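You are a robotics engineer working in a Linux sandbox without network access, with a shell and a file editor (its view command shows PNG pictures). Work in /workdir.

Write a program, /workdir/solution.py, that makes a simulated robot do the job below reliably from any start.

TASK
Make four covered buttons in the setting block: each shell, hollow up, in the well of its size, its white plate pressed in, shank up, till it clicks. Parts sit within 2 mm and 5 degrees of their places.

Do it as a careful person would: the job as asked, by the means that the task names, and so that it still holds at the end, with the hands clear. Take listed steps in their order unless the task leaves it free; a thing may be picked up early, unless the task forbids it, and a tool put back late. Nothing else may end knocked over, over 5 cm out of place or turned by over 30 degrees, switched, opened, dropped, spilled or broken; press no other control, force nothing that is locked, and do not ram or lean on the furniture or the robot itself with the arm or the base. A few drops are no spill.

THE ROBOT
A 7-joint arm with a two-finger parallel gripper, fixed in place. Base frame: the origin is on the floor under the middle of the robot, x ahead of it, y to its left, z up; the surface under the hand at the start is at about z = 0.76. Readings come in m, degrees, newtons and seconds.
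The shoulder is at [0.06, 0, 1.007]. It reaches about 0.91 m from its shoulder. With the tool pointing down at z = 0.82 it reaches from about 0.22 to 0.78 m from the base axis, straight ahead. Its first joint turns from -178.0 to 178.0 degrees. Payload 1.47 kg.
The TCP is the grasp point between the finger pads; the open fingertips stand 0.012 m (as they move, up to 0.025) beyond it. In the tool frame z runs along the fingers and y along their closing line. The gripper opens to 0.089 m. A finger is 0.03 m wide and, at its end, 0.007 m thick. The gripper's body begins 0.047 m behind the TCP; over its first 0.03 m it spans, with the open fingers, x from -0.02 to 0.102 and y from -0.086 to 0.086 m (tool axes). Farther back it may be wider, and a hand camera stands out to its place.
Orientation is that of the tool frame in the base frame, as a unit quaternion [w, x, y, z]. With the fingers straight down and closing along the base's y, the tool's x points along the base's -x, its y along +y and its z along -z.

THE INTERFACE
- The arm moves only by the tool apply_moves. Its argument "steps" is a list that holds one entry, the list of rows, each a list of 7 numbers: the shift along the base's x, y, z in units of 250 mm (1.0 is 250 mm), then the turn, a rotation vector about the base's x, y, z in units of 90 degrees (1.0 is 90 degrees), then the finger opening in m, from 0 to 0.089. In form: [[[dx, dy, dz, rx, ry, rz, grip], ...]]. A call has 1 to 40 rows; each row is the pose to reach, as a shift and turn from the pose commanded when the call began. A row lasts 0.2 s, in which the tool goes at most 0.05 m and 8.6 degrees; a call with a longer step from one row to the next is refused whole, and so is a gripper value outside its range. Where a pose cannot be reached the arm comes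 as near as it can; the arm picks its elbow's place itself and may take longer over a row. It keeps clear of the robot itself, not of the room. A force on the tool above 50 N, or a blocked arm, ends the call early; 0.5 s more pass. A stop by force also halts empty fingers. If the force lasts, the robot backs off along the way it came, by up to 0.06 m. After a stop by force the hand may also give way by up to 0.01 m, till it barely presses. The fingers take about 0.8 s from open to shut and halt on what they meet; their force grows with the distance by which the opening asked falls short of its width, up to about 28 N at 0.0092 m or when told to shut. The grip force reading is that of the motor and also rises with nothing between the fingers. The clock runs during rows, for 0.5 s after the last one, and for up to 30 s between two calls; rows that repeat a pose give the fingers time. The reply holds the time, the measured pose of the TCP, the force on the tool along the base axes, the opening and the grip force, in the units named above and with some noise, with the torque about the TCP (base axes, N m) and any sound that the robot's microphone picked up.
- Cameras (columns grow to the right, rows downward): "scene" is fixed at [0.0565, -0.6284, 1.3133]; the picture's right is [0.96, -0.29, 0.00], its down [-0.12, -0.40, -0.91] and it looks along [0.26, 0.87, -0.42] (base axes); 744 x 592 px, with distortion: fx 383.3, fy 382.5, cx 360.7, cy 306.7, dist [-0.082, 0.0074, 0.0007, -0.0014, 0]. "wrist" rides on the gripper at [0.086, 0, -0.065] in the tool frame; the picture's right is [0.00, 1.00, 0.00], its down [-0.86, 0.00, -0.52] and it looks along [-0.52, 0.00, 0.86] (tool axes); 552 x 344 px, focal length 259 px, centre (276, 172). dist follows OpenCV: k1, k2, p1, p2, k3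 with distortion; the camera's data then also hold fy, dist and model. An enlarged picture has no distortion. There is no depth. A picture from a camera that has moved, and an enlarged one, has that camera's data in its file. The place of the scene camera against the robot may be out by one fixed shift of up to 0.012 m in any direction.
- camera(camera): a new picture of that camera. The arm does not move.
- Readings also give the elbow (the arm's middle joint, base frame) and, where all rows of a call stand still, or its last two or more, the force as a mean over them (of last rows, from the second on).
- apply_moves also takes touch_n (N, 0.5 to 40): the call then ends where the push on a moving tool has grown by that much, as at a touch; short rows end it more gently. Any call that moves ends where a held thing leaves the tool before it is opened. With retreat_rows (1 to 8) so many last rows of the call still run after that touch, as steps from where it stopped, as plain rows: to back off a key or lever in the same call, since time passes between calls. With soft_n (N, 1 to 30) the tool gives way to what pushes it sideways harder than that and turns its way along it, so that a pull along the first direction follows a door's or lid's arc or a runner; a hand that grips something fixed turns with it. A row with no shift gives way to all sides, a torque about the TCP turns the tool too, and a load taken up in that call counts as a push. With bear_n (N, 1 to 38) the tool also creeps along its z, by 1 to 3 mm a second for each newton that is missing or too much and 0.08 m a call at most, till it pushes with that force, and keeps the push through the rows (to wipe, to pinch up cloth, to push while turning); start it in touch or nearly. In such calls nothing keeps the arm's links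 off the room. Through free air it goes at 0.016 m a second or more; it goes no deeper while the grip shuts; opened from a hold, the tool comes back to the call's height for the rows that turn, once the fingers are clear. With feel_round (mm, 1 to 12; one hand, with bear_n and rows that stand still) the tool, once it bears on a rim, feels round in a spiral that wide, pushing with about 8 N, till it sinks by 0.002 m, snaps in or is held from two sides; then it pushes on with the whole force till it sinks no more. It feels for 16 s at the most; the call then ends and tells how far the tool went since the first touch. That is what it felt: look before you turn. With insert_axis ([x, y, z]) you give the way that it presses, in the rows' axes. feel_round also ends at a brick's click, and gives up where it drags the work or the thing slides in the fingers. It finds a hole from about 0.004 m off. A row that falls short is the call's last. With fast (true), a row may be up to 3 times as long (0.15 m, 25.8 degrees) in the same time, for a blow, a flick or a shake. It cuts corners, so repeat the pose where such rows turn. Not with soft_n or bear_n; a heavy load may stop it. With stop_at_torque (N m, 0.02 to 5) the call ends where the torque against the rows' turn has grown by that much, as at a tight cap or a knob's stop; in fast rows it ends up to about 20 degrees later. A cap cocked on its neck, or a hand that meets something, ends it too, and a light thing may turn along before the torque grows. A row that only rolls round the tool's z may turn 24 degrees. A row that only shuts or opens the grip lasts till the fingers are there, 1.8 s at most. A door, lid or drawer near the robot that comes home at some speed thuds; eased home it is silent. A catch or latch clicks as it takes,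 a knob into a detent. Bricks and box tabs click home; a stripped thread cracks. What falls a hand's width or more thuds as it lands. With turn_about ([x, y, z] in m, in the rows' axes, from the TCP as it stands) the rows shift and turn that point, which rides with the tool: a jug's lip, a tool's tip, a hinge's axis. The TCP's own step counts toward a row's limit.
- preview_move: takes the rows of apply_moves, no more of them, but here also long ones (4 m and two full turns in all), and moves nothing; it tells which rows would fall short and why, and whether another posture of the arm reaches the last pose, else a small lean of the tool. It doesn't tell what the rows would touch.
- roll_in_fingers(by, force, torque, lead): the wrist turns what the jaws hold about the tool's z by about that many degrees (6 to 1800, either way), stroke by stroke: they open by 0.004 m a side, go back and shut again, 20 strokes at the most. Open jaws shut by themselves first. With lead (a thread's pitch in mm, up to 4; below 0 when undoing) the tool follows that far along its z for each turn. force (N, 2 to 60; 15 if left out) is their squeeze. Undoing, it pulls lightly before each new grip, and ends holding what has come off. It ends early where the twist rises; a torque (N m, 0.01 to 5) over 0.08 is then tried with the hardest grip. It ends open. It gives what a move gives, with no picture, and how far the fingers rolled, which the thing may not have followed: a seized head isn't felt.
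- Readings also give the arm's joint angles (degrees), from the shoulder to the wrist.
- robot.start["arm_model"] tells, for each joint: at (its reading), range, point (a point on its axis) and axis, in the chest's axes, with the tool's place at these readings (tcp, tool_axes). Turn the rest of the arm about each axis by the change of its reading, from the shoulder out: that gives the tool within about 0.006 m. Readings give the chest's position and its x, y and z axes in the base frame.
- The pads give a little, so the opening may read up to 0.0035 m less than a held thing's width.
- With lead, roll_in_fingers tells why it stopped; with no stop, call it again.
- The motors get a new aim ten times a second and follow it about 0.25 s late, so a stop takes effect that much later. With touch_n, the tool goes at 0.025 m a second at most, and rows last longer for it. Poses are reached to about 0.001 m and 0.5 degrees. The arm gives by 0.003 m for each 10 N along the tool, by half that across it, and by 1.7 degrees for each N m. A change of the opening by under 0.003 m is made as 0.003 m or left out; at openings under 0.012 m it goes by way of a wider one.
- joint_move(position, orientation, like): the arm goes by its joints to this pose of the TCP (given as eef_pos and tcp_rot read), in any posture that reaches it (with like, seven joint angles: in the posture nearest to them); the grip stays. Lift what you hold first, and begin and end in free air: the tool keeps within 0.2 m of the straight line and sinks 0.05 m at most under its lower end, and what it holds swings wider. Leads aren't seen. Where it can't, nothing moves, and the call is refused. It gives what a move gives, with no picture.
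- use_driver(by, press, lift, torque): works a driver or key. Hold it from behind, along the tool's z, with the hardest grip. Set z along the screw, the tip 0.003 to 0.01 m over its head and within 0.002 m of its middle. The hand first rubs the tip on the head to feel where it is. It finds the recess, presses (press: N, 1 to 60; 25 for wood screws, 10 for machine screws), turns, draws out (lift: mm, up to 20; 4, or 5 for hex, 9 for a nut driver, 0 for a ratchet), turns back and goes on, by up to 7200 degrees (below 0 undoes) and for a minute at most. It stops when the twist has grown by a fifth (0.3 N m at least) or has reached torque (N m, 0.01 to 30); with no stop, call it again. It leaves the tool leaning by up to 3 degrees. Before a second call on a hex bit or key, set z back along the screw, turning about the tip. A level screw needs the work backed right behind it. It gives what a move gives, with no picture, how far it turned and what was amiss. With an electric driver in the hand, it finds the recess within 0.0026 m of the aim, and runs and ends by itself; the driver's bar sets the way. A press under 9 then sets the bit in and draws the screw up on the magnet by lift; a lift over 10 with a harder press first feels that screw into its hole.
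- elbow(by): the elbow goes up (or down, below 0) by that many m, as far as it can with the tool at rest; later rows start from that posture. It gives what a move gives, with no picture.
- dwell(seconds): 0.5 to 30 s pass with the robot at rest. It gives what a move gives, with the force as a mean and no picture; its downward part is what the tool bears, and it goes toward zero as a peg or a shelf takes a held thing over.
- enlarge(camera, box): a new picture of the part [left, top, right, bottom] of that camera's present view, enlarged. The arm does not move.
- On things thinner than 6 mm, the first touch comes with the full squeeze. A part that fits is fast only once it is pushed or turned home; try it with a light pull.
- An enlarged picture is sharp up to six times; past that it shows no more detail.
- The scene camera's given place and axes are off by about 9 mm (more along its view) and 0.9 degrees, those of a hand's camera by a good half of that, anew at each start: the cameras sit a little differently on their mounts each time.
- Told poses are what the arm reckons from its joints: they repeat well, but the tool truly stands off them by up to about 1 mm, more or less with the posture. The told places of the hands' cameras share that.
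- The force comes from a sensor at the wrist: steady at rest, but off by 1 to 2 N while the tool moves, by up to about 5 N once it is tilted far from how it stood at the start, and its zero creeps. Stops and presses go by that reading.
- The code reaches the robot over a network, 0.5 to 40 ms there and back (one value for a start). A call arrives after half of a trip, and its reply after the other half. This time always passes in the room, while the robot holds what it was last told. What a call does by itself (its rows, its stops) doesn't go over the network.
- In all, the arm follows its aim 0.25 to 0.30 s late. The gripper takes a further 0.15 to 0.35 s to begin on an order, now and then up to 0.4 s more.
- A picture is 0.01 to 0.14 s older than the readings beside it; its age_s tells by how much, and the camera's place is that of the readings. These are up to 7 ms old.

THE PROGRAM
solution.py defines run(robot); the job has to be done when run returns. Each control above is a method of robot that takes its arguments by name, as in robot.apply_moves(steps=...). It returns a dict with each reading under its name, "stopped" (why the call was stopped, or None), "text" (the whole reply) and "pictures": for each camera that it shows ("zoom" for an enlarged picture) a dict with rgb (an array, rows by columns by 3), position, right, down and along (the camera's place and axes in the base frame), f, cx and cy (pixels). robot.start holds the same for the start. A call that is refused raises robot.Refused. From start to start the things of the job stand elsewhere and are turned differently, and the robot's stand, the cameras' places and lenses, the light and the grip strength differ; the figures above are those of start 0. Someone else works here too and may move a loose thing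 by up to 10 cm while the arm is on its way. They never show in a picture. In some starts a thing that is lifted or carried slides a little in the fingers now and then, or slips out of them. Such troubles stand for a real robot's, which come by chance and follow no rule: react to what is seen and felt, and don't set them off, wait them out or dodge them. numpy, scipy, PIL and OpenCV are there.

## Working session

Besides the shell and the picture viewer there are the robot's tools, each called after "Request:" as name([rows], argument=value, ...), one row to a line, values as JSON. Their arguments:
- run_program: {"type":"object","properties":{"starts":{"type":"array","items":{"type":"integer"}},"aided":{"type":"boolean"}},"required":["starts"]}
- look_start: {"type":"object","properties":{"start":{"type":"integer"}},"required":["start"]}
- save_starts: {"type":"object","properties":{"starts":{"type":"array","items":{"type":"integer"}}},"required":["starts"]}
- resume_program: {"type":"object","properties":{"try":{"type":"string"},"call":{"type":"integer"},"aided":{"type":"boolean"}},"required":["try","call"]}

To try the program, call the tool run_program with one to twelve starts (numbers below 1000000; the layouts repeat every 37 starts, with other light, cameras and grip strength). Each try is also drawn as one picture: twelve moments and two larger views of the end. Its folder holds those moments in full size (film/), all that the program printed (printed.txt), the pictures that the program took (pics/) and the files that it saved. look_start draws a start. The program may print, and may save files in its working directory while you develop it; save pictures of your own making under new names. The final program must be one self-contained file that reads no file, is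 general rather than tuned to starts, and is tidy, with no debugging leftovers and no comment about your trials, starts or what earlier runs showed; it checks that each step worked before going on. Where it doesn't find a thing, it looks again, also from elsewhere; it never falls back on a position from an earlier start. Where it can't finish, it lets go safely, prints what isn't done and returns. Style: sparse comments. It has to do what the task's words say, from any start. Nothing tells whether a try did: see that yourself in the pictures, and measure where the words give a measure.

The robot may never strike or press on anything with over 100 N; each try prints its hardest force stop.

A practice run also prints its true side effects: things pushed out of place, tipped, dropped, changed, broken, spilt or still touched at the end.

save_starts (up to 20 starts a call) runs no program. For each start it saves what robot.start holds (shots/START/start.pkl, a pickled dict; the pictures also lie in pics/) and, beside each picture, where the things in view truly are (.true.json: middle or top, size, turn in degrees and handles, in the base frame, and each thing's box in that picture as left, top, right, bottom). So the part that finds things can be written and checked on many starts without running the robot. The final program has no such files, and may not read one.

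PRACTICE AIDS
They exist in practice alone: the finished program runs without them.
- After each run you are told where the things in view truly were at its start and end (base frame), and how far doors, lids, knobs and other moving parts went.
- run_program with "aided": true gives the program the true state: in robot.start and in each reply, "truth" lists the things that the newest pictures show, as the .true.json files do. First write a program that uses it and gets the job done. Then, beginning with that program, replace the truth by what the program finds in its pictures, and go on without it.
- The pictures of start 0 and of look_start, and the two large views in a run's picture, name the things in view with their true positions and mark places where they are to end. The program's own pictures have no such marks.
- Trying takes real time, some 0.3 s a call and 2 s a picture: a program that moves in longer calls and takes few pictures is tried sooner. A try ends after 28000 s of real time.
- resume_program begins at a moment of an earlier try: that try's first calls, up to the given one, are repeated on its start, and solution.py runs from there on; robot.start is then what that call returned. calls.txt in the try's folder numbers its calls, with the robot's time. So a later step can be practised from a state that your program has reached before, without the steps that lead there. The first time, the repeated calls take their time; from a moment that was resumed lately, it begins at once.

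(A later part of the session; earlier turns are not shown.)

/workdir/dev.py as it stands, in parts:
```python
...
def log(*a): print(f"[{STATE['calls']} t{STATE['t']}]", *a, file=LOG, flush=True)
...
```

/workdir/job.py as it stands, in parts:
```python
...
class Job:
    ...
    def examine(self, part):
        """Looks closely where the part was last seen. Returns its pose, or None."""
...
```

```bash
cd /workdir && cat > digest.py <<'E'
import sys,re,glob,os
def digest(d):
    L=open(d+'/log.txt').read().split('\n'); out=[]; push=None; npush=0
    prev=''
    for l in L:
        b=l.split('] ',1)[-1]; tag=l.split(' ')[0]
        if 'solve_mount' in l: out.append(b[:30]+' min '+min(re.findall(r"'(.*?)'",b)))
        elif 'gauge' in l: out.append(b[-12:])
        elif 'push' in l: push=b; npush+=1
        elif b.startswith('press'):
            if push: out.append(f"{b[6:8]}:{npush}x"+re.findall(r'\[.*?\]',push)[1].replace('  ',' '))
            push=None; npush=0
        elif '!!' in l and 'snap' not in l: out.append('\n   '+l[:170])
        elif re.search(r'(pick|carry_over|insert|seated|check_block).*-> False|examine.*None|put_back|touch -> None|Error|Trace',l): out.append('\n   '+l[:100])
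        elif b.startswith('check_block') and float(b.split(' m ')[1])<.8: out.append('\n   '+l[:100])
        elif b.startswith('measure'):
            m=float(re.search(r' m ([\d.]+)',b).group(1)); mv=[float(x) for x in re.search(r'moved \[(.*?)\]',b).group(1).split()]; t=float(re.search(r'\] tilt ([\d.]+) (TRUE|$)',b+'').group(1)) if re.search(r'\] tilt ([\d.]+) (TRUE|$)',b) else 0
            if m<.75 or max(abs(mv[0]),abs(mv[1]))>1.3 or abs(mv[2])>2.3 or t>4: out.append('\n   '+l[:200])
        elif b.startswith('find_block') and any('mount' in o for o in out): out.append('\n   '+l[:80])
    print(os.path.basename(d),L[-2].split(']')[0]+']',' '.join(out))
for p in sys.argv[1:]:
    for d in sorted(glob.glob('runs/'+p+'*')): digest(d)
E
python3 digest.py 010
```

```text
010_start0 [341 t446.5] solve_mount 6 misfit 0.37 ['0. min 0.92  extra -0.40 
   [75 t99.4] measure P3 -> Fit([703.28  57.7  760.59] tilt 2.3 m 0.65 s 1.00) view18 moved [0.25 0.15 0.05] tilt 1.4 TRUE [703.  59. 767.] foot 760 tilt 0 P3:10x[ 0.2 0.2 -0.2] 
   [155 t203.1] measure P2 -> Fit([758.6   -3.96 760.56] tilt 2.9 m 0.64 s 1.00) view33 moved [-0.03  0.32  0.06] tilt 1.0 TRUE [759.  -3. 767.] foot 760 tilt 0 P2:8x[ 0.2 -0.3 -0.1] P1:6x[-0.2 -0.2 -0.2] P0:7x[-0.1 -0.1 -0.4]
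010_start10 [365 t482.4] solve_mount 6 misfit 0.54 ['0. min 0.92  extra -0.22 P3:7x[-0.3 0.1 0.4] 
   [170 t224.1] measure S2 -> Fit([556.74 484.05 773.66] tilt 0.2 m 0.00 s 0.00) view36 moved [0. 0. 0.] tilt 0.0 TRUE [555. 484. 780.] foot 773 tilt 0 P2:8x[-0.5 -0.1 0.1] 
   [212 t280.8] measure S1 -> Fit([242.57 657.18 760.44] tilt 0.8 m 0.04 s 1.00) view43 moved [-0.5  -0.19  0.04] tilt 0.5 TRUE [316. 591. 766.] foot 760 tilt 0 
   [212 t280.8] pick S1 -> False w 47.5 g 0.1 j [74, 52, 2, 62, -1, 66, 1] P1:7x[-0.7 -0.1 0.2] P0:8x[-0.6 0.  0.1]
010_start13 [374 t494.6] solve_mount 6 misfit 0.73 ['0. min 0.91 e extra 0.55 P3:9x[ 0.6 -0.1 0.7] 
   [163 t214.0] measure P2 -> Fit([770.33  45.46 759.35] tilt 0.3 m 0.00 s 0.94) view35 moved [0. 0. 0.] tilt 0.0 TRUE [777. -31. 767.] foot 760 tilt 0 
   [163 t214.0] pick P2 -> False w 24.1 g 0.0 j [4, 48, 0, 71, 0, 50, 0] 
   [181 t233.0] measure P2 -> Fit([778.41 -37.52 759.43] tilt 1.8 m 0.70 s 0.93) view39 moved [-0.24  0.44  0.02] tilt 1.2 TRUE [778. -37. 767.] foot 760 tilt 0 P2:8x[ 0.2 -0.1 0.3] P1:10x[ 0. -0.2 -0.1] 
   [347 t456.2] measure S0 -> Fit([730.76 481.89 773.84] tilt 4.3 m 0.39 s 0.20) view71 moved [ 3.84  2.02 -0.1 ] tilt 4.5 TRUE [727. 480. 781.] foot 775 tilt 0 P0:7x[-0.1 0.1 -0.4]
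010_start14 [371 t494.9] solve_mount 6 misfit 0.23 ['0. min 0.92 e extra 0.46 
   [57 t80.0] measure S3 -> Fit([375.33 414.54 760.2 ] tilt 0.1 m 0.02 s 1.00) view15 moved [ 0.26  0.21 -0.04] tilt 0.3 TRUE [418. 452. 766.] foot 760 tilt 0 
   [57 t80.0] pick S3 -> False w 64.0 g 0.0 j [52, 20, 1, 115, -1, 45, 0] 
   [102 t131.9] measure P3 -> Fit([716.54  29.75 759.77] tilt 2.1 m 0.67 s 1.00) view25 moved [0.02 0.06 0.22] tilt 2.2 TRUE [718.  30. 767.] foot 760 tilt 0 P3:8x[0.1 0.1 0.1] 
   [187 t242.6] measure P2 -> Fit([622.55 164.39 759.81] tilt 2.0 m 0.65 s 1.00) view42 moved [-0.23 -0.11  0.1 ] tilt 1.5 TRUE [624. 165. 767.] foot 760 tilt 0 P2:8x[-0.2 -0.2 0. ] P1:9x[-0.5 0.9 0.9] 
   [345 t457.7] measure S0 -> Fit([706.9  462.78 775.69] tilt 0.5 m 0.41 s 0.18) view74 moved [ 1.23  1.85 -0.13] tilt 0.4 TRUE [707. 461. 783.] foot 776 tilt 1 P0:8x[-0.9 1.1 1. ]
010_start20 [354 t454.8] solve_mount 6 misfit 0.64 ['0. min 0.91  extra -2.16 P3:6x[ 0.2 -0.3 -0.3] 
   [160 t204.0] measure P2 -> Fit([614.16  14.45 759.42] tilt 0.3 m 0.01 s 1.00) view34 moved [-0.21  0.18  0.02] tilt 0.1 TRUE [563.  33. 767.] foot 760 tilt 0 
   [160 t204.0] pick P2 -> False w 24.1 g 0.1 j [2, 25, 0, 108, 0, 48, 0] P2:6x[ 0.3 -0.4 -0.4] P1:6x[-0.5 -0.3 -0.8] 
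   [330 t423.2] measure S0 -> Fit([487.89 346.71 775.18] tilt 6.7 m 0.98 s 0.63) view70 moved [ 0.39 -0.24  1.29] tilt 5.5 TRUE [489. 347. 783.] foot 774 tilt 8 P0:5x[ 0.1 -0.2 -0.7]
010_start5 [346 t450.1] solve_mount 6 misfit 0.48 ['0. min 0.92  extra -0.32 P3:7x[-0.1 -0.3 0.1] P2:7x[ 0.2 -0.4 0.2] P1:7x[ 0. -0.5 0.2] P0:7x[ 0. -0.4 -0.4]
```

```bash
cd /workdir && ls && cat build.sh && cat geo.py cam.py
```

```text
__pycache__
arm.py
ba.py
ba2.py
ba3.py
base.py
build.sh
cal.pkl
cam.py
chk.py
clean.py
dev.py
digest.py
ex.py
geo.py
job.py
lab.py
lib.py
look7.py
m1.png
m2.png
m3.png
mont.py
pics
rows.pkl
runs
shapes.py
shots
show.py
solution.py
start0
t1.py
t10.py
t11.py
t12.py
t13.py
t2.py
t3.py
t4.py
t5.py
t6.py
t7.py
t8.py
t9.py
v.py
v2.py
x7.npy
#!/bin/bash
cd /workdir
cat geo.py cam.py shapes.py arm.py job.py > clean.py
if [ "$1" = final ]; then cp clean.py solution.py; else cat clean.py dev.py > solution.py; fi
python3 -m pyflakes clean.py 2>/dev/null; python3 -m py_compile solution.py && wc -l clean.py
"""Makes four covered buttons: each shell goes into its well, then its plate is pressed in till it clicks."""
from dataclasses import dataclass

import cv2
import numpy as np
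from numpy.linalg import inv, norm
from scipy.ndimage import gaussian_filter1d, maximum_filter
from scipy.optimize import least_squares
from scipy.spatial.transform import Rotation

MM = 0.001
DEG = np.pi / 180
UP = np.array([0.0, 0.0, 1.0])
TABLE = 0.76
TRAVEL = TABLE + 0.12

SHOULDER = np.array([0.06, 0.0, 1.007])
UPPER_ARM, FOREARM, WRIST_OFFSET, HAND = 0.2977, 0.3512, 0.076, 0.247
OPEN = 0.089
FINGER_HALF_WIDTH = 15 * MM
FINGER_STEPS = np.array([[9, 0], [16, 16], [40, 45]]) * MM  # thickness from so far behind the tip on

# The block's frame is in the middle of its top, a part's frame in the middle of its underside.
BLOCK_HALF = np.array([127.0, 42.0]) * MM
BLOCK_HEIGHT, WELL_DEPTH = 20 * MM, 7 * MM
WELLS = np.array([[-101, 2, 0], [-47, 2, 0], [15, 2, 0], [85, 2, 0]]) * MM
RADII = np.array([14, 18, 22, 26]) * MM
SHELL_HEIGHT, SHELL_FLOOR = 13 * MM, 7.5 * MM
PLATE_HEIGHT, PLATE_TOP, SHANK_RADIUS = 13.5 * MM, 3.5 * MM, 6 * MM
PLATE_LOOSE, PLATE_HOME = 9.7 * MM, 8.3 * MM  # a plate's height in its shell

CARRY = 28 * MM  # a carried part's height over the block
MOST_PUSH = 42.0


class Trouble(Exception):
    pass


# ---------------------------------------------------------------- geometry

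def rigid(axes=np.eye(3), origin=(0, 0, 0)):
    pose = np.eye(4)
    pose[:3, :3], pose[:3, 3] = axes, origin
    return pose


def turn(vector):
    return Rotation.from_rotvec(vector).as_matrix()


def nudge(step):
    return rigid(turn(step[3:]), step[:3])


def twist(pose):
    return np.append(pose[:3, 3], Rotation.from_matrix(pose[:3, :3]).as_rotvec())


def shifted(pose, shift):
    return rigid(pose[:3, :3], pose[:3, 3] + shift)


def transform(pose, points):
    return points @ pose[:3, :3].T + pose[:3, 3]


def unit(vectors):
    return vectors / np.maximum(norm(vectors, axis=-1, keepdims=True), 1e-12)


def angle(a, b):
    return np.arctan2(norm(np.cross(a, b)), a @ b)


def heading(yaw):
    return np.array([np.cos(yaw), np.sin(yaw), 0.0])


def azimuth(point):
    return np.arctan2(point[1] - SHOULDER[1], point[0] - SHOULDER[0])


def upright(origin, axis=UP, yaw=0.0):
    """The frame at origin whose z is axis and whose x heads along yaw."""
    side = unit(np.cross(axis, heading(yaw)))
    return rigid(np.column_stack([np.cross(side, axis), side, axis]), origin)


def tool_axes(yaw, lean):
    """Fingers down and leaning forward along yaw, with the camera on the forward side."""
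    return turn(yaw * UP) @ turn([0, -lean, 0]) @ np.diag([1.0, -1.0, -1.0])


def finger_reach(width):
    """How far the fingertips stand beyond the TCP at this opening."""
    return np.interp(width / MM, [0, 10, 20, 30, 40, 50, 60, 70, 89],
                     [24.1, 24.8, 25.0, 24.8, 23.9, 22.6, 20.8, 18.4, 12.1]) * MM


def wrist_centre(tool):
    back = tool[:3, 3] - HAND * tool[:3, 2] - SHOULDER
    return back - WRIST_OFFSET * unit(back - (back @ tool[:3, 2]) * tool[:3, 2])


def reachable(tool, margin=0.014):
    return 0.17 < norm(wrist_centre(tool)) < UPPER_ARM + FOREARM - margin


def posture(tool):
    """Joint angles near those that reach the pose with the elbow straight above the arm."""
    wrist = wrist_centre(tool)
    span, swing = norm(wrist), np.arctan2(wrist[1], wrist[0])
    bend = np.arccos(np.clip((span ** 2 - UPPER_ARM ** 2 - FOREARM ** 2) / (2 * UPPER_ARM * FOREARM), -1, 1))
    rise = angle(wrist, UP) - np.arctan2(FOREARM * np.sin(bend), UPPER_ARM + FOREARM * np.cos(bend))
    shoulder, elbow = rise - 10.2 * DEG, bend + 22.9 * DEG
    axes = turn([0, -shoulder - elbow, 0]) @ turn(-swing * UP) @ tool[:3, :3]
    roll = np.arctan2(axes[1, 2], axes[0, 2])
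    spin = np.arctan2(-axes[2, 1], axes[2, 0])
    pitch = angle(axes[:, 2], UP)
    if abs(roll) > np.pi / 2:
        roll, pitch, spin = roll - np.copysign(np.pi, roll), -pitch, spin - np.copysign(np.pi, spin)
    return np.array([swing, shoulder, 0, elbow, roll, pitch, spin])


CAMERA = rigid(np.column_stack([[0, 1, 0], unit(np.array([-0.8557, 0, -0.5175])),
                                unit(np.array([-0.5175, 0, 0.8557]))]), [0.0863, 0, -0.0648])


def comfortable(tool, margin=0.014):
    return reachable(tool, margin) and posture(tool)[5] > 20 * DEG and posture(tool)[3] < 145 * DEG


def view_pose(point, distance, swing=0.0, lean=25 * DEG):
    """A tool pose whose camera looks at the point, or as near it as the arm allows, leaning about as asked."""
    for back in np.arange(0, 0.4, 0.01):
        aim = point + np.sign(0.55 - norm((point - SHOULDER)[:2])) * back * heading(azimuth(point))
        for trial in sorted(np.arange(0, 46, 2.5) * DEG, key=lambda other: abs(other - lean)):
            axes = tool_axes(azimuth(point) + swing, trial)
            tool = rigid(axes, aim - axes @ transform(CAMERA, distance * UP))
            if comfortable(tool, 0.025):
                return tool
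    raise Trouble('a place is too far away to look at')


# ---------------------------------------------------------------- pictures

class View:
    """A picture of the hand camera, its place corrected by the mount's error."""

    def __init__(self, picture, mount, width):
        axes = np.column_stack([picture['right'], picture['down'], picture['along']])
        self.told = rigid(Rotation.from_matrix(axes).as_matrix(), picture['position'])
        self.tool = self.told @ inv(CAMERA)
        self.rgb = np.asarray(picture['rgb'], np.float32)
        self.size = np.array(self.rgb.shape[1::-1])
        self.focal = picture['f']
        self.centre = np.array([picture['cx'], picture['cy']])
        self.mount = mount
        self.width = width

    @property
    def camera(self):
        return self.told @ self.mount

    def project(self, points):
        local = transform(inv(self.camera), points)
        return self.centre + self.focal * local[..., :2] / np.maximum(local[..., 2:], 1e-3)

    def inside(self, pixels, border=3):
        return ((pixels > border) & (pixels < self.size - border)).all(-1)

    def sample(self, pixels):
        return cv2.remap(self.rgb, (pixels - 0.5).astype(np.float32), None, cv2.INTER_LINEAR,
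                         borderMode=cv2.BORDER_REPLICATE)

    def sees(self, points, screens=()):
        """Which points are in the picture and behind neither a finger nor a screen: a pose with a box's corners."""
        inner, tip = self.width / 2 - 0.6 * MM, finger_reach(self.width) + 0.5 * MM
        half = FINGER_HALF_WIDTH + 0.7 * MM
        fingers = [(self.tool, [[-half, side * inner, -0.06], [half, side * (inner + thick), tip - back]])
                   for side in (-1, 1) for thick, back in FINGER_STEPS]
        seen = self.inside(self.project(points))
        for pose, box in fingers + list(screens):
            eye = transform(inv(pose), self.camera[:3, 3])
            cuts = (np.array(box)[:, None] - eye) / (transform(inv(pose), points) - eye + 1e-9)
            enter, leave = cuts.min(0).max(1), cuts.max(0).min(1)
            seen &= ~((enter < leave) & (enter < 1) & (leave > 0))
        return seen

    def overhead(self, level, count):
        """The picture as if taken from straight above the plane z = level, and the places of its pixels."""
        eye, along = self.camera[:3, 3], self.camera[:3, 2]
        distance = (level - eye[2]) / min(along[2], -0.5)
        steps = np.linspace(-1.15, 1.15, count) * distance
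        grid = np.dstack([*np.meshgrid(steps, steps), np.zeros((count, count))]) + eye + distance * along
        grid[..., 2] = level
        pixels = self.project(grid)
        return self.sample(pixels), grid, self.inside(pixels, 1)
```

```bash
cd /workdir && cat shapes.py
```

```text
# ---------------------------------------------------------------- shapes

# A contour has a row for each point: its place, its tangent, and 1 where an edge is sure to show, else 0.

def ring_contour(eye, major, height, minor=0.0, half=0, sure=1, count=72):
    """The outline of a ring with a round section, seen from eye: all of it, or that on its upper or lower half."""
    around = np.arange(count) * 2 * np.pi / count
    radial = np.column_stack([np.cos(around), np.sin(around), np.zeros(count)])
    tangents = np.cross(UP, radial)
    core = major * radial + height * UP
    normals = unit(np.cross(core - eye, tangents))
    return np.column_stack([core + minor * normals, tangents, np.full(count, sure)])[half * normals[:, 2] >= 0]


def line_contour(start, end, sure):
    points = np.linspace(start, end, int(norm(end - start) / (4 * MM)))[1:-1]
    return np.column_stack([points, np.tile([*unit(end - start), sure], (len(points), 1))])


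@dataclass(frozen=True)
class Part:
    kind: str
    size: int

    def __str__(self):
        return f'{self.kind} of the {2 * RADII[self.size] / MM:.0f} mm button'

    @property
    def radius(self):
        return RADII[self.size] - (0 if self.kind == 'shell' else 3 * MM)

    @property
    def grip_width(self):
        return 2 * (self.radius if self.kind == 'shell' else SHANK_RADIUS)

    def contour(self, eye):
        if self.kind == 'shell':
            outer, rim, fillet = self.radius + 0.16 * MM, 1.5 * MM, 5.3 * MM
            rings = [(outer - rim, SHELL_HEIGHT - rim, rim, 1), (outer - fillet, fillet, fillet, -1),
                     (0.6 * self.radius, SHELL_FLOOR)]
        else:
            outer, fillet = self.radius + 0.24 * MM, 1.5 * MM
            rings = [(outer, PLATE_TOP, 0, 1), (outer, PLATE_TOP, 0, -1, 0), (outer, PLATE_TOP - 2.3 * MM, 0, -1),
                     (SHANK_RADIUS - fillet, PLATE_HEIGHT - fillet, fillet, 1, 0, 36)]
        contour = np.vstack([ring_contour(eye, *ring) for ring in rings])
        return contour[~self.hides(contour[:, :3], eye)]

    def hides(self, points, eye):
        """Which points, in the part's frame, lie behind its wall or its shank."""
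        if self.kind == 'shell':
            inner, outer, low, high = self.radius - 3 * MM, self.radius - 0.5 * MM, 5 * MM, SHELL_HEIGHT - 0.3 * MM
        else:
            inner, outer, low, high = -1, SHANK_RADIUS, PLATE_TOP, PLATE_HEIGHT - 0.5 * MM
        path = points[:, None] + unit(eye - points)[:, None] * (np.arange(2.5, 45, 1.5) * MM)[:, None]
        across, height = norm(path[..., :2], axis=-1), path[..., 2]
        return ((across > inner) & (across < outer) & (height > low) & (height < high)).any(1)


SHELLS = [Part('shell', size) for size in range(4)]
PLATES = [Part('plate', size) for size in range(4)]


@dataclass
class Block:
    empty_wells: list

    def contour(self, eye):
        corners = np.array([[1, 1, 0], [-1, 1, 0], [-1, -1, 0], [1, -1, 0]]) * [*BLOCK_HALF, 0]
        pieces = [ring_contour(eye - WELLS[size], RADII[size] + 0.3 * MM, 0, count=36) + [*WELLS[size], 0, 0, 0, 0]
                  for size in self.empty_wells]
        for start, end in zip(corners, np.roll(corners, -1, 0)):
            to_eye = eye - (start + end) / 2
            side_seen = BLOCK_HEIGHT * (to_eye @ unit(np.cross(end - start, UP))) / (to_eye @ to_eye)
            if side_seen < 0:
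                pieces.append(line_contour(start, end, 1))
            elif side_seen > 0.015:
                pieces += [line_contour(start - drop * UP, end - drop * UP, 0) for drop in (0, BLOCK_HEIGHT)]
        return np.vstack(pieces)


# ---------------------------------------------------------------- fitting a shape to a picture's edges

class Edges:
    """How strong an edge the picture shows at each offset across the shape's contour."""

    def __init__(self, view, shape, pose, reach, screens):
        to_camera = inv(view.camera) @ pose
        contour = shape.contour(inv(to_camera)[:3, 3])
        seen = view.sees(transform(pose, contour[:, :3]), screens)
        points, tangents, self.sure = contour[seen, :3], contour[seen, 3:6], contour[seen, 6] > 0
        self.share, self.count = self.sure.sum() / contour[:, 6].sum(), len(points)
        self.usable = self.sure.sum() >= 10
        if not self.usable:
            return
        local = transform(to_camera, points)
        pixels = view.project(transform(pose, points))
        along = unit(view.project(transform(pose, points + 0.1 * MM * tangents)) - pixels)
        across = along[:, ::-1] * [1, -1]
        self.pixel = np.median(local[:, 2]) / view.focal

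        # Offsets are in metres at the shape, and by_pose tells how a change of its pose moves them.
        slope = np.column_stack([across, -(across * local[:, :2]).sum(1) / local[:, 2]])
        slope *= view.focal * self.pixel / local[:, 2:]
        turned = slope @ to_camera[:3, :3]
        self.by_pose = np.hstack([turned, np.cross(points, turned)])

        reach = max(reach / self.pixel, 2.5)
        step = max(reach / 16, 0.5)
        offsets = np.arange(-np.ceil(reach / step) - 8, np.ceil(reach / step) + 9) * step
        line = pixels[:, None] + offsets[:, None] * across[:, None]
        profile = np.mean([view.sample(line + side * step * along[:, None]) for side in (-3, -1.5, 0, 1.5, 3)], 0)
        fine, broad = (norm(gaussian_filter1d(profile, width, axis=1, order=1), axis=2) for width in (1.5, 5))
        self.strength = np.maximum(fine - 0.8 * broad, 0)[:, 8:-8]
        self.offsets = offsets[8:-8] * self.pixel
        self.step = step * self.pixel

    def best_shift(self, spread):
        """The change of pose, within about spread, that lays the contour on the most edges."""
        random = np.random.default_rng(0)
        merit = self.strength / (self.strength + 4)
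        best = np.zeros(6)
        for scale in (1, 0.5, 0.25, 0.12):
            trials = np.vstack([best, best + scale * spread * random.standard_normal((700, 6))])
            places = np.rint((trials @ self.by_pose.T - self.offsets[0]) / self.step).astype(int)
            blurred = np.pad(gaussian_filter1d(merit, 3 * scale, axis=1), ((0, 0), (1, 1)))
            scores = blurred[np.arange(self.count), np.clip(places + 1, 0, blurred.shape[1] - 1)].mean(1)
            best = trials[np.argmax(scores - 0.002 * ((trials / spread) ** 2).sum(1))]
        return best

    def nearest(self):
        """The offset of the likeliest edge at each point, and whether there is one."""
        before, here, after = self.strength[:, :-2], self.strength[:, 1:-1], self.strength[:, 2:]
        closeness = np.exp(-0.5 * (self.offsets[1:-1] / (0.6 * self.offsets[-1])) ** 2)
        peaks = (here >= before) & (here > after) & (here > 1.2)
        index = np.arange(self.count), np.argmax(peaks * np.sqrt(here) * closeness, axis=1)
        bend = np.minimum(before - 2 * here + after, -1e-6)[index]
        return self.offsets[1:-1][index[1]] + 0.5 * self.step * (before - after)[index] / bend, peaks[index]

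    @property
    def tolerance(self):
        return max(0.7 * self.pixel, 0.25 * MM)


def robust_step(slopes, offsets, tolerance, spread, so_far):
    """Least squares that ignores stray edges and keeps so_far + step within about spread."""
    step = np.zeros(len(spread))
    for looseness in (3, 2, 1, 1):
        weights = (1 + ((offsets - slopes @ step) / (looseness * tolerance)) ** 2) ** -2 / (2 * tolerance) ** 2
        step = np.linalg.solve(slopes.T @ (weights[:, None] * slopes) + np.diag(spread ** -2.0),
                               slopes.T @ (weights * offsets) - so_far / spread ** 2)
    return step


@dataclass
class Fit:
    pose: np.ndarray
    match: float = 0.0
    share: float = 0.0

    @property
    def place(self):
        return self.pose[:3, 3]

    @property
    def axis(self):
        return self.pose[:3, 2]


def spread_of(shift, rise, tilt, spin=0.01):
    return np.array([shift * MM, shift * MM, rise * MM, tilt * DEG, tilt * DEG, spin * DEG])


def align(view, shape, guess, spread, screens=()):
    """Fits the shape near the guess. Tells the share of its contour in view, and how much of that lies on edges."""
    reach = 2.5 * spread[:3].max() + 1 * MM
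    edges = Edges(view, shape, guess, reach, screens)
    if not edges.usable:
        return Fit(guess)
    change = edges.best_shift(spread)
    for reach in (1.6 * MM, 1.0 * MM, 0.7 * MM, 0.7 * MM):
        edges = Edges(view, shape, guess @ nudge(change), reach, screens)
        if not edges.usable:
            return Fit(guess)
        offsets, found = edges.nearest()
        step = robust_step(edges.by_pose[found], offsets[found], edges.tolerance, spread, change)
        change = change + step
    on_edge = found & (abs(offsets - edges.by_pose @ step) < edges.tolerance)
    return Fit(guess @ nudge(change), on_edge[edges.sure].mean(), edges.share)


# ---------------------------------------------------------------- finding things

def contrast(image, width, limit):
    """Each pixel's difference from its surroundings, limited in size so that glare counts no more than an edge."""
    detail = np.atleast_3d(cv2.GaussianBlur(image, None, 0.7) - cv2.GaussianBlur(image, None, width))
    return detail / np.sqrt((detail ** 2).sum(2, keepdims=True) + limit ** 2)


def likeness(feature, mask, width):
    """How well the contrast of the mask's figure fits round each pixel, from -1 to 1 for each channel."""
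    mask = mask.astype(np.float32)
    kernel = cv2.GaussianBlur(mask, None, 0.7) - cv2.GaussianBlur(mask, None, width)
    return np.atleast_3d(cv2.filter2D(feature, -1, kernel / abs(kernel).sum(), borderType=cv2.BORDER_CONSTANT))


def summits(scores, apart, least, most):
    """The indices (layer, row, column) of the highest local peaks in a stack of score maps."""
    top = scores.max(0)
    rows, columns = np.nonzero((top == maximum_filter(top, apart)) & (top > least))
    order = np.argsort(-top[rows, columns])[:most]
    return [(scores[:, row, column].argmax(), row, column) for row, column in zip(rows[order], columns[order])]


def spot_block(view, block, screens=()):
    image, grid, valid = view.overhead(TABLE + BLOCK_HEIGHT, 280)
    pixel = grid[0, 1, 0] - grid[0, 0, 0]
    feature = contrast(image.min(2), 3, 12) * valid[..., None]
    half = int(norm(BLOCK_HALF) / pixel) + 8
    y, x = np.mgrid[-half:half + 1, -half:half + 1] * pixel
    yaws = np.arange(0, 180, 3) * DEG
    scores = np.array([likeness(feature, (abs(x * np.cos(yaw) + y * np.sin(yaw)) < BLOCK_HALF[0])
                                & (abs(y * np.cos(yaw) - x * np.sin(yaw)) < BLOCK_HALF[1]), 3)[..., 0]
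                       for yaw in yaws])
    fits = [align(view, block, upright(grid[row, column], UP, yaws[layer] + flip), spread_of(5, 8, 1, 1.5), screens)
            for layer, row, column in summits(scores, 7, 0.2, 3) for flip in (0, np.pi)]
    return max(fits, key=lambda fit: fit.match * fit.share, default=Fit(np.eye(4)))


def round_things(view, kind):
    """Places on the table where something like a shell or a plate shows, each with its score."""
    image, grid, valid = view.overhead(TABLE + (9 * MM if kind == 'shell' else PLATE_TOP), 560)
    pixel = grid[0, 1, 0] - grid[0, 0, 0]
    width = 4 * MM / pixel
    if kind == 'shell':
        feature = contrast(image @ np.float32([[0.7, 0.4], [-0.7, 0.4], [0, -0.8]]), width, 8)
    else:
        feature = contrast(image.min(2), width, 15)
    half = int(RADII[-1] / pixel + 3 * width)
    distance = norm(np.mgrid[-half:half + 1, -half:half + 1], axis=0) * pixel
    scores = []
    for part in SHELLS if kind == 'shell' else PLATES:
        hole = 0.6 * part.radius if kind == 'shell' else -1
        score = likeness(feature * valid[..., None], (distance < part.radius) & (distance > hole), width)
        scores.append(norm(score, axis=2) if kind == 'shell' else score[..., 0])
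    least = 0.28 if kind == 'shell' else 0.36
    return [(grid[row, column], scores[size][row, column])
            for size, row, column in summits(np.array(scores), int(24 * MM / pixel), least, 12)]


def solve_mount(views, fits):
    """The camera's error on its mount and the block's pose that agree with all the views, and the worst misfit."""
    sights = [inv(view.camera) @ fit.pose for view, fit in zip(views, fits)]

    def misfits(change):
        block, mount = fits[0].pose @ nudge(change[6:]), nudge(change[:6])
        return np.array([twist(inv(block) @ view.told @ mount @ sight) for view, sight in zip(views, sights)])

    def errors(change):
        return np.append(misfits(change) / spread_of(0.3, 0.4, 0.2, 0.07), change[:6] / spread_of(8, 8, 0.4, 0.4))

    change = least_squares(errors, np.zeros(12), x_scale=1 * MM, loss='soft_l1').x
    return nudge(change[:6]), fits[0].pose @ nudge(change[6:]), norm(misfits(change)[:, :3], axis=1).max()
```

```bash
cd /workdir && cat arm.py job.py
```

```text
# ---------------------------------------------------------------- the arm

class Arm:
    """Moves and pictures in one frame: that of the hand camera's told poses."""

    def __init__(self, robot):
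        self.robot = robot
        self.reply = robot.start
        self.grip = OPEN
        self.mount = np.eye(4)
        self.extra_reach = 0.0
        self.snaps = 0
        self.biases = []
        self.first_view = self._view(robot.start, 'wrist')

    @property
    def pose(self):
        axes = Rotation.from_quat(np.roll(self.reply['tcp_rot'], -1)).as_matrix()
        return rigid(axes, self.reply['eef_pos'] + self.bias)

    @property
    def bias(self):
        return np.median(self.biases[-9:], axis=0)

    @property
    def width(self):
        return self.reply['width']

    @property
    def force(self):
        return np.array(self.reply.get('mean force', self.reply['force']))

    def reach(self, width):
        return finger_reach(width) + self.extra_reach

    def _listen(self, reply):
        heard = str(reply.get('heard', ''))
        self.snaps += 'snap' in heard or 'click' in heard

    def _note(self, reply):
        self._listen(reply)
        self.reply = reply
        return reply['stopped']

    def _view(self, reply, name):
        self._listen(reply)
        view = View(reply['pictures'][name], self.mount, self.width)
        self.biases.append(view.tool[:3, 3] - self.reply['eef_pos'])
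        return view

    def picture(self):
        return self._view(self.robot.camera(camera='wrist'), 'wrist')

    def close_up(self, point, radius):
        """An enlarged picture of the ball of this radius round the point."""
        whole = self.first_view
        local = transform(inv(self.pose @ CAMERA @ self.mount), point)
        middle = whole.centre + whole.focal * local[:2] / local[2]
        half = whole.size / 2 * np.clip(2 * whole.focal * radius / local[2] / whole.size[1], 1 / 6, 1)
        middle = np.clip(middle, half, whole.size - half)
        box = [int(round(edge)) for edge in (*(middle - half), *(middle + half))]
        return self._view(self.robot.enlarge(camera='wrist', box=box), 'zoom')

    def rest(self):
        self._note(self.robot.dwell(seconds=0.5))

    def step(self, shift=(0, 0, 0), spin=(0, 0, 0), pace=0.025, hold=1, **options):
        """Shifts and turns the tool by about pace a row. Returns why it stopped early, if it did."""
        count = int(np.clip(np.ceil(max(norm(shift) / pace, norm(spin) / (5 * DEG))), 1, 40 - hold))
        parts = np.minimum(np.arange(1, count + hold + 1) / count, 1)
        if not options:
            parts = parts - 0.4 * np.sin(2 * np.pi * parts) / (2 * np.pi)
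        row = np.concatenate([np.divide(shift, 0.25), np.divide(spin, 90 * DEG)])
        rows = [[*(part * row).tolist(), float(self.grip)] for part in parts]
        return self._note(self.robot.apply_moves(steps=[rows], **options))

    def move(self, target, **options):
        pose = self.pose
        spin = Rotation.from_matrix(target[:3, :3] @ pose[:3, :3].T).as_rotvec()
        return self.step(target[:3, 3] - pose[:3, 3], spin, **options)

    def at(self, target, within):
        error = inv(target) @ self.pose
        return norm(error[:3, 3]) < within and Rotation.from_matrix(error[:3, :3]).magnitude() < 1.5 * DEG

    def settle(self, target, **options):
        """Moves to the pose and corrects what is left. Returns whether it is there."""
        for _ in range(3):
            if self.move(target, **options) or self.at(target, 0.6 * MM):
                break
        return self.at(target, 1.5 * MM)

    def feel(self, shift, force=3.0):
        """Creeps along the shift till something is touched. Returns whether that happened."""
        return bool(self.step(shift, pace=1 * MM, touch_n=force))

    def set_grip(self, width):
        self.grip = float(np.clip(width, 0, OPEN))
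        self.step(hold=0)

    def rise(self, height):
        if self.pose[2, 3] < height - 5 * MM:
            self.step((height - self.pose[2, 3]) * UP, hold=0)

    def swing(self, target):
        """Goes through free air to the pose, in the plain elbow-up posture. Returns whether it got there."""
        self.rise(TRAVEL)
        above = shifted(target, max(TRAVEL - target[2, 3], 0) * UP)
        while not reachable(above, 0.008) and norm(wrist_centre(above)) > 0.5:
            above = shifted(above, -5 * MM * heading(azimuth(above[:3, 3])))
        try:
            self._note(self.robot.joint_move(
                position=(above[:3, 3] - self.bias).tolist(),
                orientation=np.roll(Rotation.from_matrix(above[:3, :3]).as_quat(), 1).tolist(),
                like=(posture(above) / DEG).tolist()))
        except self.robot.Refused:
            return False
        self.rest()
        if not self.at(target, 2 * MM):
            self.move(target)
        return self.at(target, 5 * MM)


# ---------------------------------------------------------------- the job

def stations(near):
    """Points to look down at, ring by ring round the robot, the nearest to this place first."""
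    for radius, offset in ((0.6, 0), (0.72, 12), (0.46, 6)):
        bearings = azimuth(near) + np.arange(offset - 100, offset + 101, 25) * DEG
        ring = [[*SHOULDER[:2], TABLE] + radius * heading(bearing) for bearing in bearings if abs(bearing) < 100 * DEG]
        yield from sorted(ring, key=lambda point: norm(point - near))


def gripping_pose(pose, yaw, hold):
    """The tool pose that takes a part lying at this pose; it follows only a clear tilt."""
    axis = pose[:3, 2] if angle(pose[:3, 2], UP) > 5 * DEG else UP
    return upright(pose[:3, 3], axis, yaw) @ inv(hold)


class Job:
    def __init__(self, robot):
        self.arm = Arm(robot)
        self.block = None
        self.seen = {}      # loose part: its pose and how sure that is
        self.placed = {}    # seated part: its place in the block's frame
        self.held = None    # the part in the hand and its pose in the tool's frame
        self.origin = None  # the tool's pose when it took that part

    def look(self, point, distance, swing=0.0, lean=25 * DEG):
        self.arm.swing(view_pose(point, distance, swing, lean))
        return self.arm.picture()

    def screens(self, part=None):
        """What else hides this part, or the block, in a picture."""
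        screens = []
        if part:
            screens.append((self.block, [[*-BLOCK_HALF, -BLOCK_HEIGHT], [*BLOCK_HALF, -1.5 * MM]]))
        if part in PLATES and SHELLS[part.size] in self.placed:
            wide = RADII[part.size]
            screens.append((self.seat(part), [[-wide, -wide, -PLATE_LOOSE], [wide, wide, 1.7 * MM]]))
        if self.held and self.held[0] != part:
            wide = self.held[0].radius
            screens.append((self.arm.pose @ self.held[1], [[-wide, -wide, 2 * MM], [wide, wide, 11 * MM]]))
        return screens

    # -- the block

    @property
    def block_shape(self):
        return Block([shell.size for shell in SHELLS if shell not in self.placed])

    def seat(self, part, yaw=0.0):
        """Where a shell belongs in the block, or a plate in its shell before it is pressed."""
        if part.kind == 'shell':
            place = WELLS[part.size] - WELL_DEPTH * UP
        else:
            place = [*self.placed[SHELLS[part.size]][:2], PLATE_LOOSE - WELL_DEPTH]
        return upright(transform(self.block, np.array(place)), self.block[:3, 2], yaw)

    def find_block(self):
        last = self.block
        near = self.arm.pose[:3, 3] + [0.3, 0, 0] if last is None else last[:3, 3]
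        for point in stations(near):
            fit = spot_block(self.look(point, 0.37, 0, 30 * DEG), self.block_shape)
            if fit.match > 0.68 and fit.share > 0.4:
                fit = spot_block(self.look(fit.place, 0.25), self.block_shape)
                if fit.match > 0.72 and fit.share > 0.6:
                    turned_round = self.placed and fit.pose[:3, 0] @ last[:3, 0] < 0
                    self.block = fit.pose @ rigid(turn(np.pi * UP)) if turned_round else fit.pose
                    return
        raise Trouble('the setting block was not found')

    def check_block(self):
        """Corrects the block's pose from a new picture. Returns whether it is still about where it was."""
        fit = align(self.arm.picture(), self.block_shape, self.block, spread_of(1, 0.5, 0.15, 0.4), self.screens())
        if fit.match > 0.6:
            self.block = fit.pose
        return fit.match > 0.6

    def calibrate(self):
        """Finds how the camera sits on the hand by looking at the block from all round."""
        for _ in range(3):
            self.find_block()
            views, fits = [], []
            for swing, lean, distance in ((0, 30, 0.2), (70, 0, 0.21), (140, 0, 0.18), (0, 0, 0.17),
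                                          (-70, 0, 0.21), (-140, 0, 0.18)):
                view = self.look(self.block[:3, 3], distance, swing * DEG, lean * DEG)
                fit = align(view, self.block_shape, spot_block(view, self.block_shape).pose, spread_of(2, 2, 1, 0.5))
                if fit.match > 0.72:
                    views.append(view)
                    fits.append(fit)
            if len(views) >= 5:
                mount, block, misfit = solve_mount(views, fits)
                if misfit < 2.5 * MM:
                    self.arm.mount, self.block = mount, block
                    for view in views:
                        view.mount = mount
                        self.survey(view)
                    return
        raise Trouble('the hand camera could not be calibrated on the block')

    def fingertips_on(self, spot):
        """A pose that sets the shut fingertips on this spot of the block's frame: flat, or by their low edge."""
        point = transform(self.block, spot)
        for lean in np.array([0, 12, 16, 20, 24, 28, 32, 36, 40]) * DEG:
            axes = tool_axes(azimuth(point), lean)
            contact = np.array([1 * MM - FINGER_HALF_WIDTH if lean else 0, 0, self.arm.reach(0)])
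            tool = rigid(axes, point - axes @ contact)
            if reachable(tool, 0.02):
                return tool
        raise Trouble('the block is out of reach')

    def touch(self, spot):
        """Lowers the shut fingers onto the spot. Returns how far above it they met something, or None."""
        self.arm.set_grip(0)
        if not (self.arm.swing(shifted(self.fingertips_on(spot), 40 * MM * UP)) and self.check_block()):
            self.find_block()
            return None
        tool = self.fingertips_on(spot)
        if self.arm.settle(shifted(tool, 7 * MM * UP), pace=0.008, touch_n=6) and self.arm.feel(-14 * MM * UP):
            return self.arm.pose[2, 3] - tool[2, 3]
        return None

    def gauge_fingers(self):
        """Finds where the fingertips truly end by a light touch on the block, between its wells."""
        for _ in range(3):
            early = self.touch(np.array([-19, -22, 0]) * MM)
            self.arm.step(40 * MM * UP)
            if early is not None:
                self.arm.extra_reach = early
                return
        raise Trouble('the top of the block was not felt where it was seen')

    # -- finding parts

    def ground(self, eye, point):
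        """Where a part stands that shows at this point over the table: on the block or on the table."""
        raised = eye + (point - eye) * (1 + (self.block[2, 3] - TABLE) / (point[2] - eye[2]))
        if (abs(transform(inv(self.block), raised)[:2]) < BLOCK_HALF).all():
            return np.array([*raised[:2], self.block[2, 3]])
        return np.array([*point[:2], TABLE + 0.5 * MM])

    def survey(self, view):
        """Notes the loose parts that the view shows."""
        taken = list(transform(self.block, WELLS))
        for kind, parts in (('shell', SHELLS), ('plate', PLATES)):
            for point, score in round_things(view, kind):
                place = self.ground(view.camera[:3, 3], point)
                if min(norm((place - other)[:2]) for other in taken) < 12 * MM:
                    continue
                part, fit = max(((part, align(view, part, upright(place), spread_of(2, 1.5, 2), self.screens(part)))
                                 for part in parts), key=lambda pair: pair[1].match)
                if fit.match > 0.62 and fit.share > 0.45:
                    taken.append(place)
                    merit = score * fit.match * fit.share
                    if part not in self.placed and merit > self.seen.get(part, (None, 0))[1]:
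                        self.seen[part] = fit.pose, merit

    def measure(self, part, guess, spread):
        """Fits the part near the guess in an enlarged picture, with more leeway if it isn't just there."""
        view = self.arm.close_up(transform(guess, 6 * MM * UP), part.radius + 14 * MM)
        fit = align(view, part, guess, spread, self.screens(part))
        if fit.match < 0.8:
            loose = align(view, part, guess, spread_of(3.5, 2.5, 8), self.screens(part))
            loose = align(view, part, loose.pose, spread_of(1.5, 1.5, 5), self.screens(part))
            if loose.match > fit.match + 0.15:
                return loose
        return fit

    def examine(self, part):
        """Looks closely where the part was last seen. Returns its pose, or None."""
        for swing, lean in ((0, 25), (45, 15), (-45, 15)):
            last, _ = self.seen.pop(part)
            self.survey(self.look(last[:3, 3], 0.2, swing * DEG, lean * DEG))
            pose, merit = self.seen.setdefault(part, (last, 0))
            if norm(pose[:3, 3] - last[:3, 3]) < 0.03:
                fit = self.measure(part, pose, spread_of(1.5, 1.5, 3))
                if fit.match > 0.75 and fit.share > 0.5 and fit.place[2] > TABLE - 5 * MM:
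                    self.seen[part] = fit.pose, 1.0
                    return fit.pose
                if not merit and fit.match < 0.5:
                    break
        del self.seen[part]
        return None

    def locate(self, part):
        near = self.seen[part][0][:3, 3] if part in self.seen else self.block[:3, 3]
        self.arm.set_grip(OPEN)
        for point in (near, *stations(near)):
            if part in self.seen:
                pose = self.examine(part)
                if pose is not None:
                    return pose
            self.survey(self.look(point, 0.37, 0, 30 * DEG))
        raise Trouble(f'the {part} was not found')

    # -- picking up

    def hold_for(self, part, lean):
        """The part's pose in the tool's frame, for a grip at this lean."""
        flat, leaning = ([15, 6.5], [8, 4]) if part.kind == 'shell' else ([20, 5.8], [8, 4.8])
        behind, height = (np.interp(lean, [0, 18 * DEG], pair) * MM for pair in zip(flat, leaning))
        axes = tool_axes(0, lean)
        low_corner = [-FINGER_HALF_WIDTH, 0, self.arm.reach(part.grip_width)]
        return inv(rigid(axes, [-behind, 0, height] - axes @ low_corner))

    def clearance(self, part, tool, opening):
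        """The least room between the open fingers and the block or another part."""
        tip = self.arm.reach(opening)
        points = transform(tool, np.array([
            [x, side * (opening / 2 + out * thick), tip - back] for thick, back in FINGER_STEPS[:2]
            for x in np.linspace(-1, 1, 7) * FINGER_HALF_WIDTH for side in (-1, 1) for out in (0, 0.5, 1)]))
        local = transform(inv(self.block), points)
        room = [np.maximum(norm(np.maximum(abs(local[:, :2]) - BLOCK_HALF, 0), axis=1), 2 * local[:, 2])]
        others = {other: pose for other, (pose, _) in self.seen.items() if other != part}
        others.update({other: self.seat(other) for other in self.placed if other.size != part.size})
        for other, pose in others.items():
            local = transform(inv(pose), points)
            room.append(np.maximum(norm(local[:, :2], axis=1) - other.radius, 2 * (local[:, 2] - PLATE_HEIGHT)))
        return np.min(room)

    def setting_pose(self, part, hold):
        """The tool pose that sets a part so held on its seat, turned as little as the arm needs; or None."""
        for swing in sorted(np.arange(-120, 121, 15) * DEG, key=abs):
            tool = self.seat(part, azimuth(self.seat(part)[:3, 3]) + swing) @ inv(hold)
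            if comfortable(tool) and comfortable(shifted(tool, 40 * MM * UP)):
                return tool
        return None

    def plan_grip(self, part, pose):
        """The yaw, hold and opening that leave the fingers room and let the arm reach both the part and its seat."""
        plans = []
        for lean in np.array([0, 10, 14, 18, 22, 26, 30, 34, 38]) * DEG:
            hold = self.hold_for(part, lean)
            if self.setting_pose(part, hold) is None:
                continue
            for swing in np.arange(-90, 91, 10) * DEG:
                yaw = azimuth(pose[:3, 3]) + swing
                tool = gripping_pose(pose, yaw, hold)
                if comfortable(tool) and comfortable(shifted(tool, 50 * MM * UP)):
                    for spare in (12 * MM, 6 * MM):
                        room = min(self.clearance(part, tool, part.grip_width + spare), 7 * MM)
                        cost = lean / DEG + 0.05 * abs(swing) / DEG - 6 * room / MM - 1.5 * spare / MM
                        plans.append((cost, yaw, hold, part.grip_width + spare))
        if not plans:
            raise Trouble(f'the {part} is out of reach')
        return min(plans, key=lambda plan: plan[0])[1:]

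    def holding(self, part):
        return abs(self.arm.width - part.grip_width) < 2.6 * MM

    def pick(self, part, pose):
        """Returns whether the part is in the hand and lifted."""
        arm = self.arm
        yaw, hold, opening = self.plan_grip(part, pose)
        arm.set_grip(opening)
        if not arm.swing(shifted(gripping_pose(pose, yaw, hold), 40 * MM * UP)):
            return False
        fit = self.measure(part, pose, spread_of(1, 0.5, 2))
        if fit.match < 0.6:
            return False
        tool = gripping_pose(fit.pose, yaw, hold)
        if not arm.settle(shifted(tool, 14 * MM * UP), pace=0.008, touch_n=6):
            return False
        if arm.feel(tool[:3, 3] - arm.pose[:3, 3]):
            arm.step(1 * MM * UP)
        if arm.pose[2, 3] > tool[2, 3] + 3.5 * MM:
            return False
        arm.set_grip(part.grip_width - (4 * MM if part.kind == 'shell' else 6 * MM))
        if not self.holding(part):
            arm.set_grip(opening)
            return False
        self.origin = arm.pose
        hold = inv(arm.pose) @ tool @ hold
        hold[1, 3] = 0
        self.held = part, hold
        arm.step((self.block[2, 3] + CARRY - fit.place[2]) * UP, pace=0.012)
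        return self.still_held()

    def still_held(self):
        """Whether the part is in the hand. If not, it is to be looked for under the hand."""
        part, hold = self.held
        if not self.holding(part):
            self.held = None
            under = np.array([*(self.arm.pose @ hold)[:2, 3], TABLE])
            self.seen[part] = upright(self.ground(under + UP, under)), 0
        return self.held is not None

    # -- setting down

    def carry_over(self, part):
        """Brings the held part over its seat. Returns whether it is there, with the block in place."""
        tool = self.setting_pose(part, self.held[1])
        if tool is None:
            return False
        above = shifted(tool, (self.block[2, 3] + CARRY - self.seat(part)[2, 3]) * UP)
        for _ in range(3):
            self.arm.move(above)
            if not self.still_held():
                return False
            if self.arm.at(above, 4 * MM):
                return self.check_block()
        return False

    def check_hold(self):
        """Measures how the part now sits in the fingers."""
        part, hold = self.held
        tool = self.arm.pose
        fit = self.measure(part, tool @ hold, np.array([1.5 * MM, 0.5 * MM, 1.5 * MM, 0.5 * DEG, 3 * DEG, 1e-4]))
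        if fit.match > 0.6:
            self.held = part, inv(tool) @ fit.pose

    def release(self):
        part, _ = self.held
        self.held = None
        self.arm.set_grip(part.grip_width + 8 * MM)
        self.arm.step(40 * MM * UP, pace=0.012)

    def put_back(self):
        """Sets the held part down where it was picked up."""
        self.arm.move(shifted(self.origin, (self.block[2, 3] + CARRY - TABLE) * UP))
        self.arm.move(shifted(self.origin, 10 * MM * UP), pace=0.01, touch_n=5)
        self.arm.feel(-12 * MM * UP)
        self.release()

    def insert(self, part):
        """Lowers the held part into its seat and lets go. Returns whether it got that far."""
        arm = self.arm
        if part.kind == 'plate':
            shell = SHELLS[part.size]
            fit = self.measure(shell, self.seat(shell), spread_of(1, 0.5, 1))
            if fit.match > 0.6:
                self.placed[shell] = transform(inv(self.block), fit.place)
        self.check_hold()
        ahead = (arm.pose @ self.held[1])[:3, 0]
        tool = self.seat(part, np.arctan2(ahead[1], ahead[0])) @ inv(self.held[1])
        gap = (WELL_DEPTH if part.kind == 'shell' else SHELL_HEIGHT - PLATE_LOOSE) + 4 * MM
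        arm.settle(shifted(tool, gap * UP), pace=0.008, touch_n=5)
        if not self.still_held():
            return False
        arm.feel(tool[:3, 3] - arm.pose[:3, 3] - 1 * MM * UP)
        self.release()
        return True

    def seated(self, part):
        """Looks whether the part sits in its seat. If it lies askew, it is to be picked up from there."""
        seat = self.seat(part)
        self.arm.set_grip(OPEN)
        fit = self.measure(part, seat, spread_of(1, 1, 3))
        off = transform(inv(seat), fit.place)
        if fit.match > 0.7 and norm(off[:2]) < 2 * MM and off[2] < 1.5 * MM and angle(fit.axis, seat[:3, 2]) < 5 * DEG:
            self.placed[part] = transform(inv(self.block), fit.place)
            self.seen.pop(part, None)
            return True
        self.placed.pop(part, None)
        self.seen[part] = fit.pose if fit.match > 0.6 else seat, 0
        return False

    def place(self, part):
        for _ in range(6):
            if not self.pick(part, self.locate(part)):
                continue
            if self.carry_over(part):
                if self.insert(part) and self.seated(part):
                    return
            elif self.held:
                self.put_back()
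                self.find_block()
        raise Trouble(f'the {part} could not be set in its place')

    # -- pressing

    def push_home(self):
        """Pushes down ever harder, giving way sideways, till a snap or the limit; then eases off the same way."""
        arm = self.arm
        snaps, zero = arm.snaps, arm.force
        force, gone, give = np.zeros(3), np.zeros(3), 0.3 * MM
        for _ in range(14):
            shift = np.array([*(0.3 * MM * force[:2]), -give * min(6, MOST_PUSH + 1 - force[2])])
            if arm.step(shift, pace=1 * MM, hold=2):
                return
            gone += shift
            gain = (arm.force - zero - force)[2]
            force = arm.force - zero
            give = np.clip(-shift[2] / max(gain, 1), 0.25 * MM, 0.5 * MM)
            if arm.snaps > snaps or force[2] > MOST_PUSH or norm(force[:2]) > 15:
                break
        arm.step(-gone, pace=2 * MM)

    def press(self, plate, snaps):
        for _ in range(4):
            if self.arm.snaps > snaps:
                return
            if self.touch(np.array([*self.placed[plate][:2], PLATE_LOOSE + PLATE_HEIGHT - WELL_DEPTH])) is not None:
                self.push_home()
            self.arm.step(35 * MM * UP, pace=0.008)
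        if self.arm.snaps == snaps:
            raise Trouble(f'the {plate} did not click')

    def make(self, size):
        self.place(SHELLS[size])
        snaps = self.arm.snaps
        self.place(PLATES[size])
        self.press(PLATES[size], snaps)
        if not self.seated(PLATES[size]):
            raise Trouble(f'the {PLATES[size]} clicked but is not seen in its place')

    def withdraw(self):
        if self.held:
            self.put_back()
        self.arm.rise(TRAVEL + 0.05)
        self.arm.set_grip(OPEN)


def run(robot):
    job, made = Job(robot), 0
    try:
        job.calibrate()
        job.gauge_fingers()
        for size in (3, 2, 1, 0):
            try:
                job.make(size)
                made += 1
            except Trouble as trouble:
                print(f'Not done: {trouble}.')
    except Trouble as trouble:
        print(f'Nothing is done: {trouble}.')
    job.withdraw()
    print(f'{made} of 4 buttons are made.')
```

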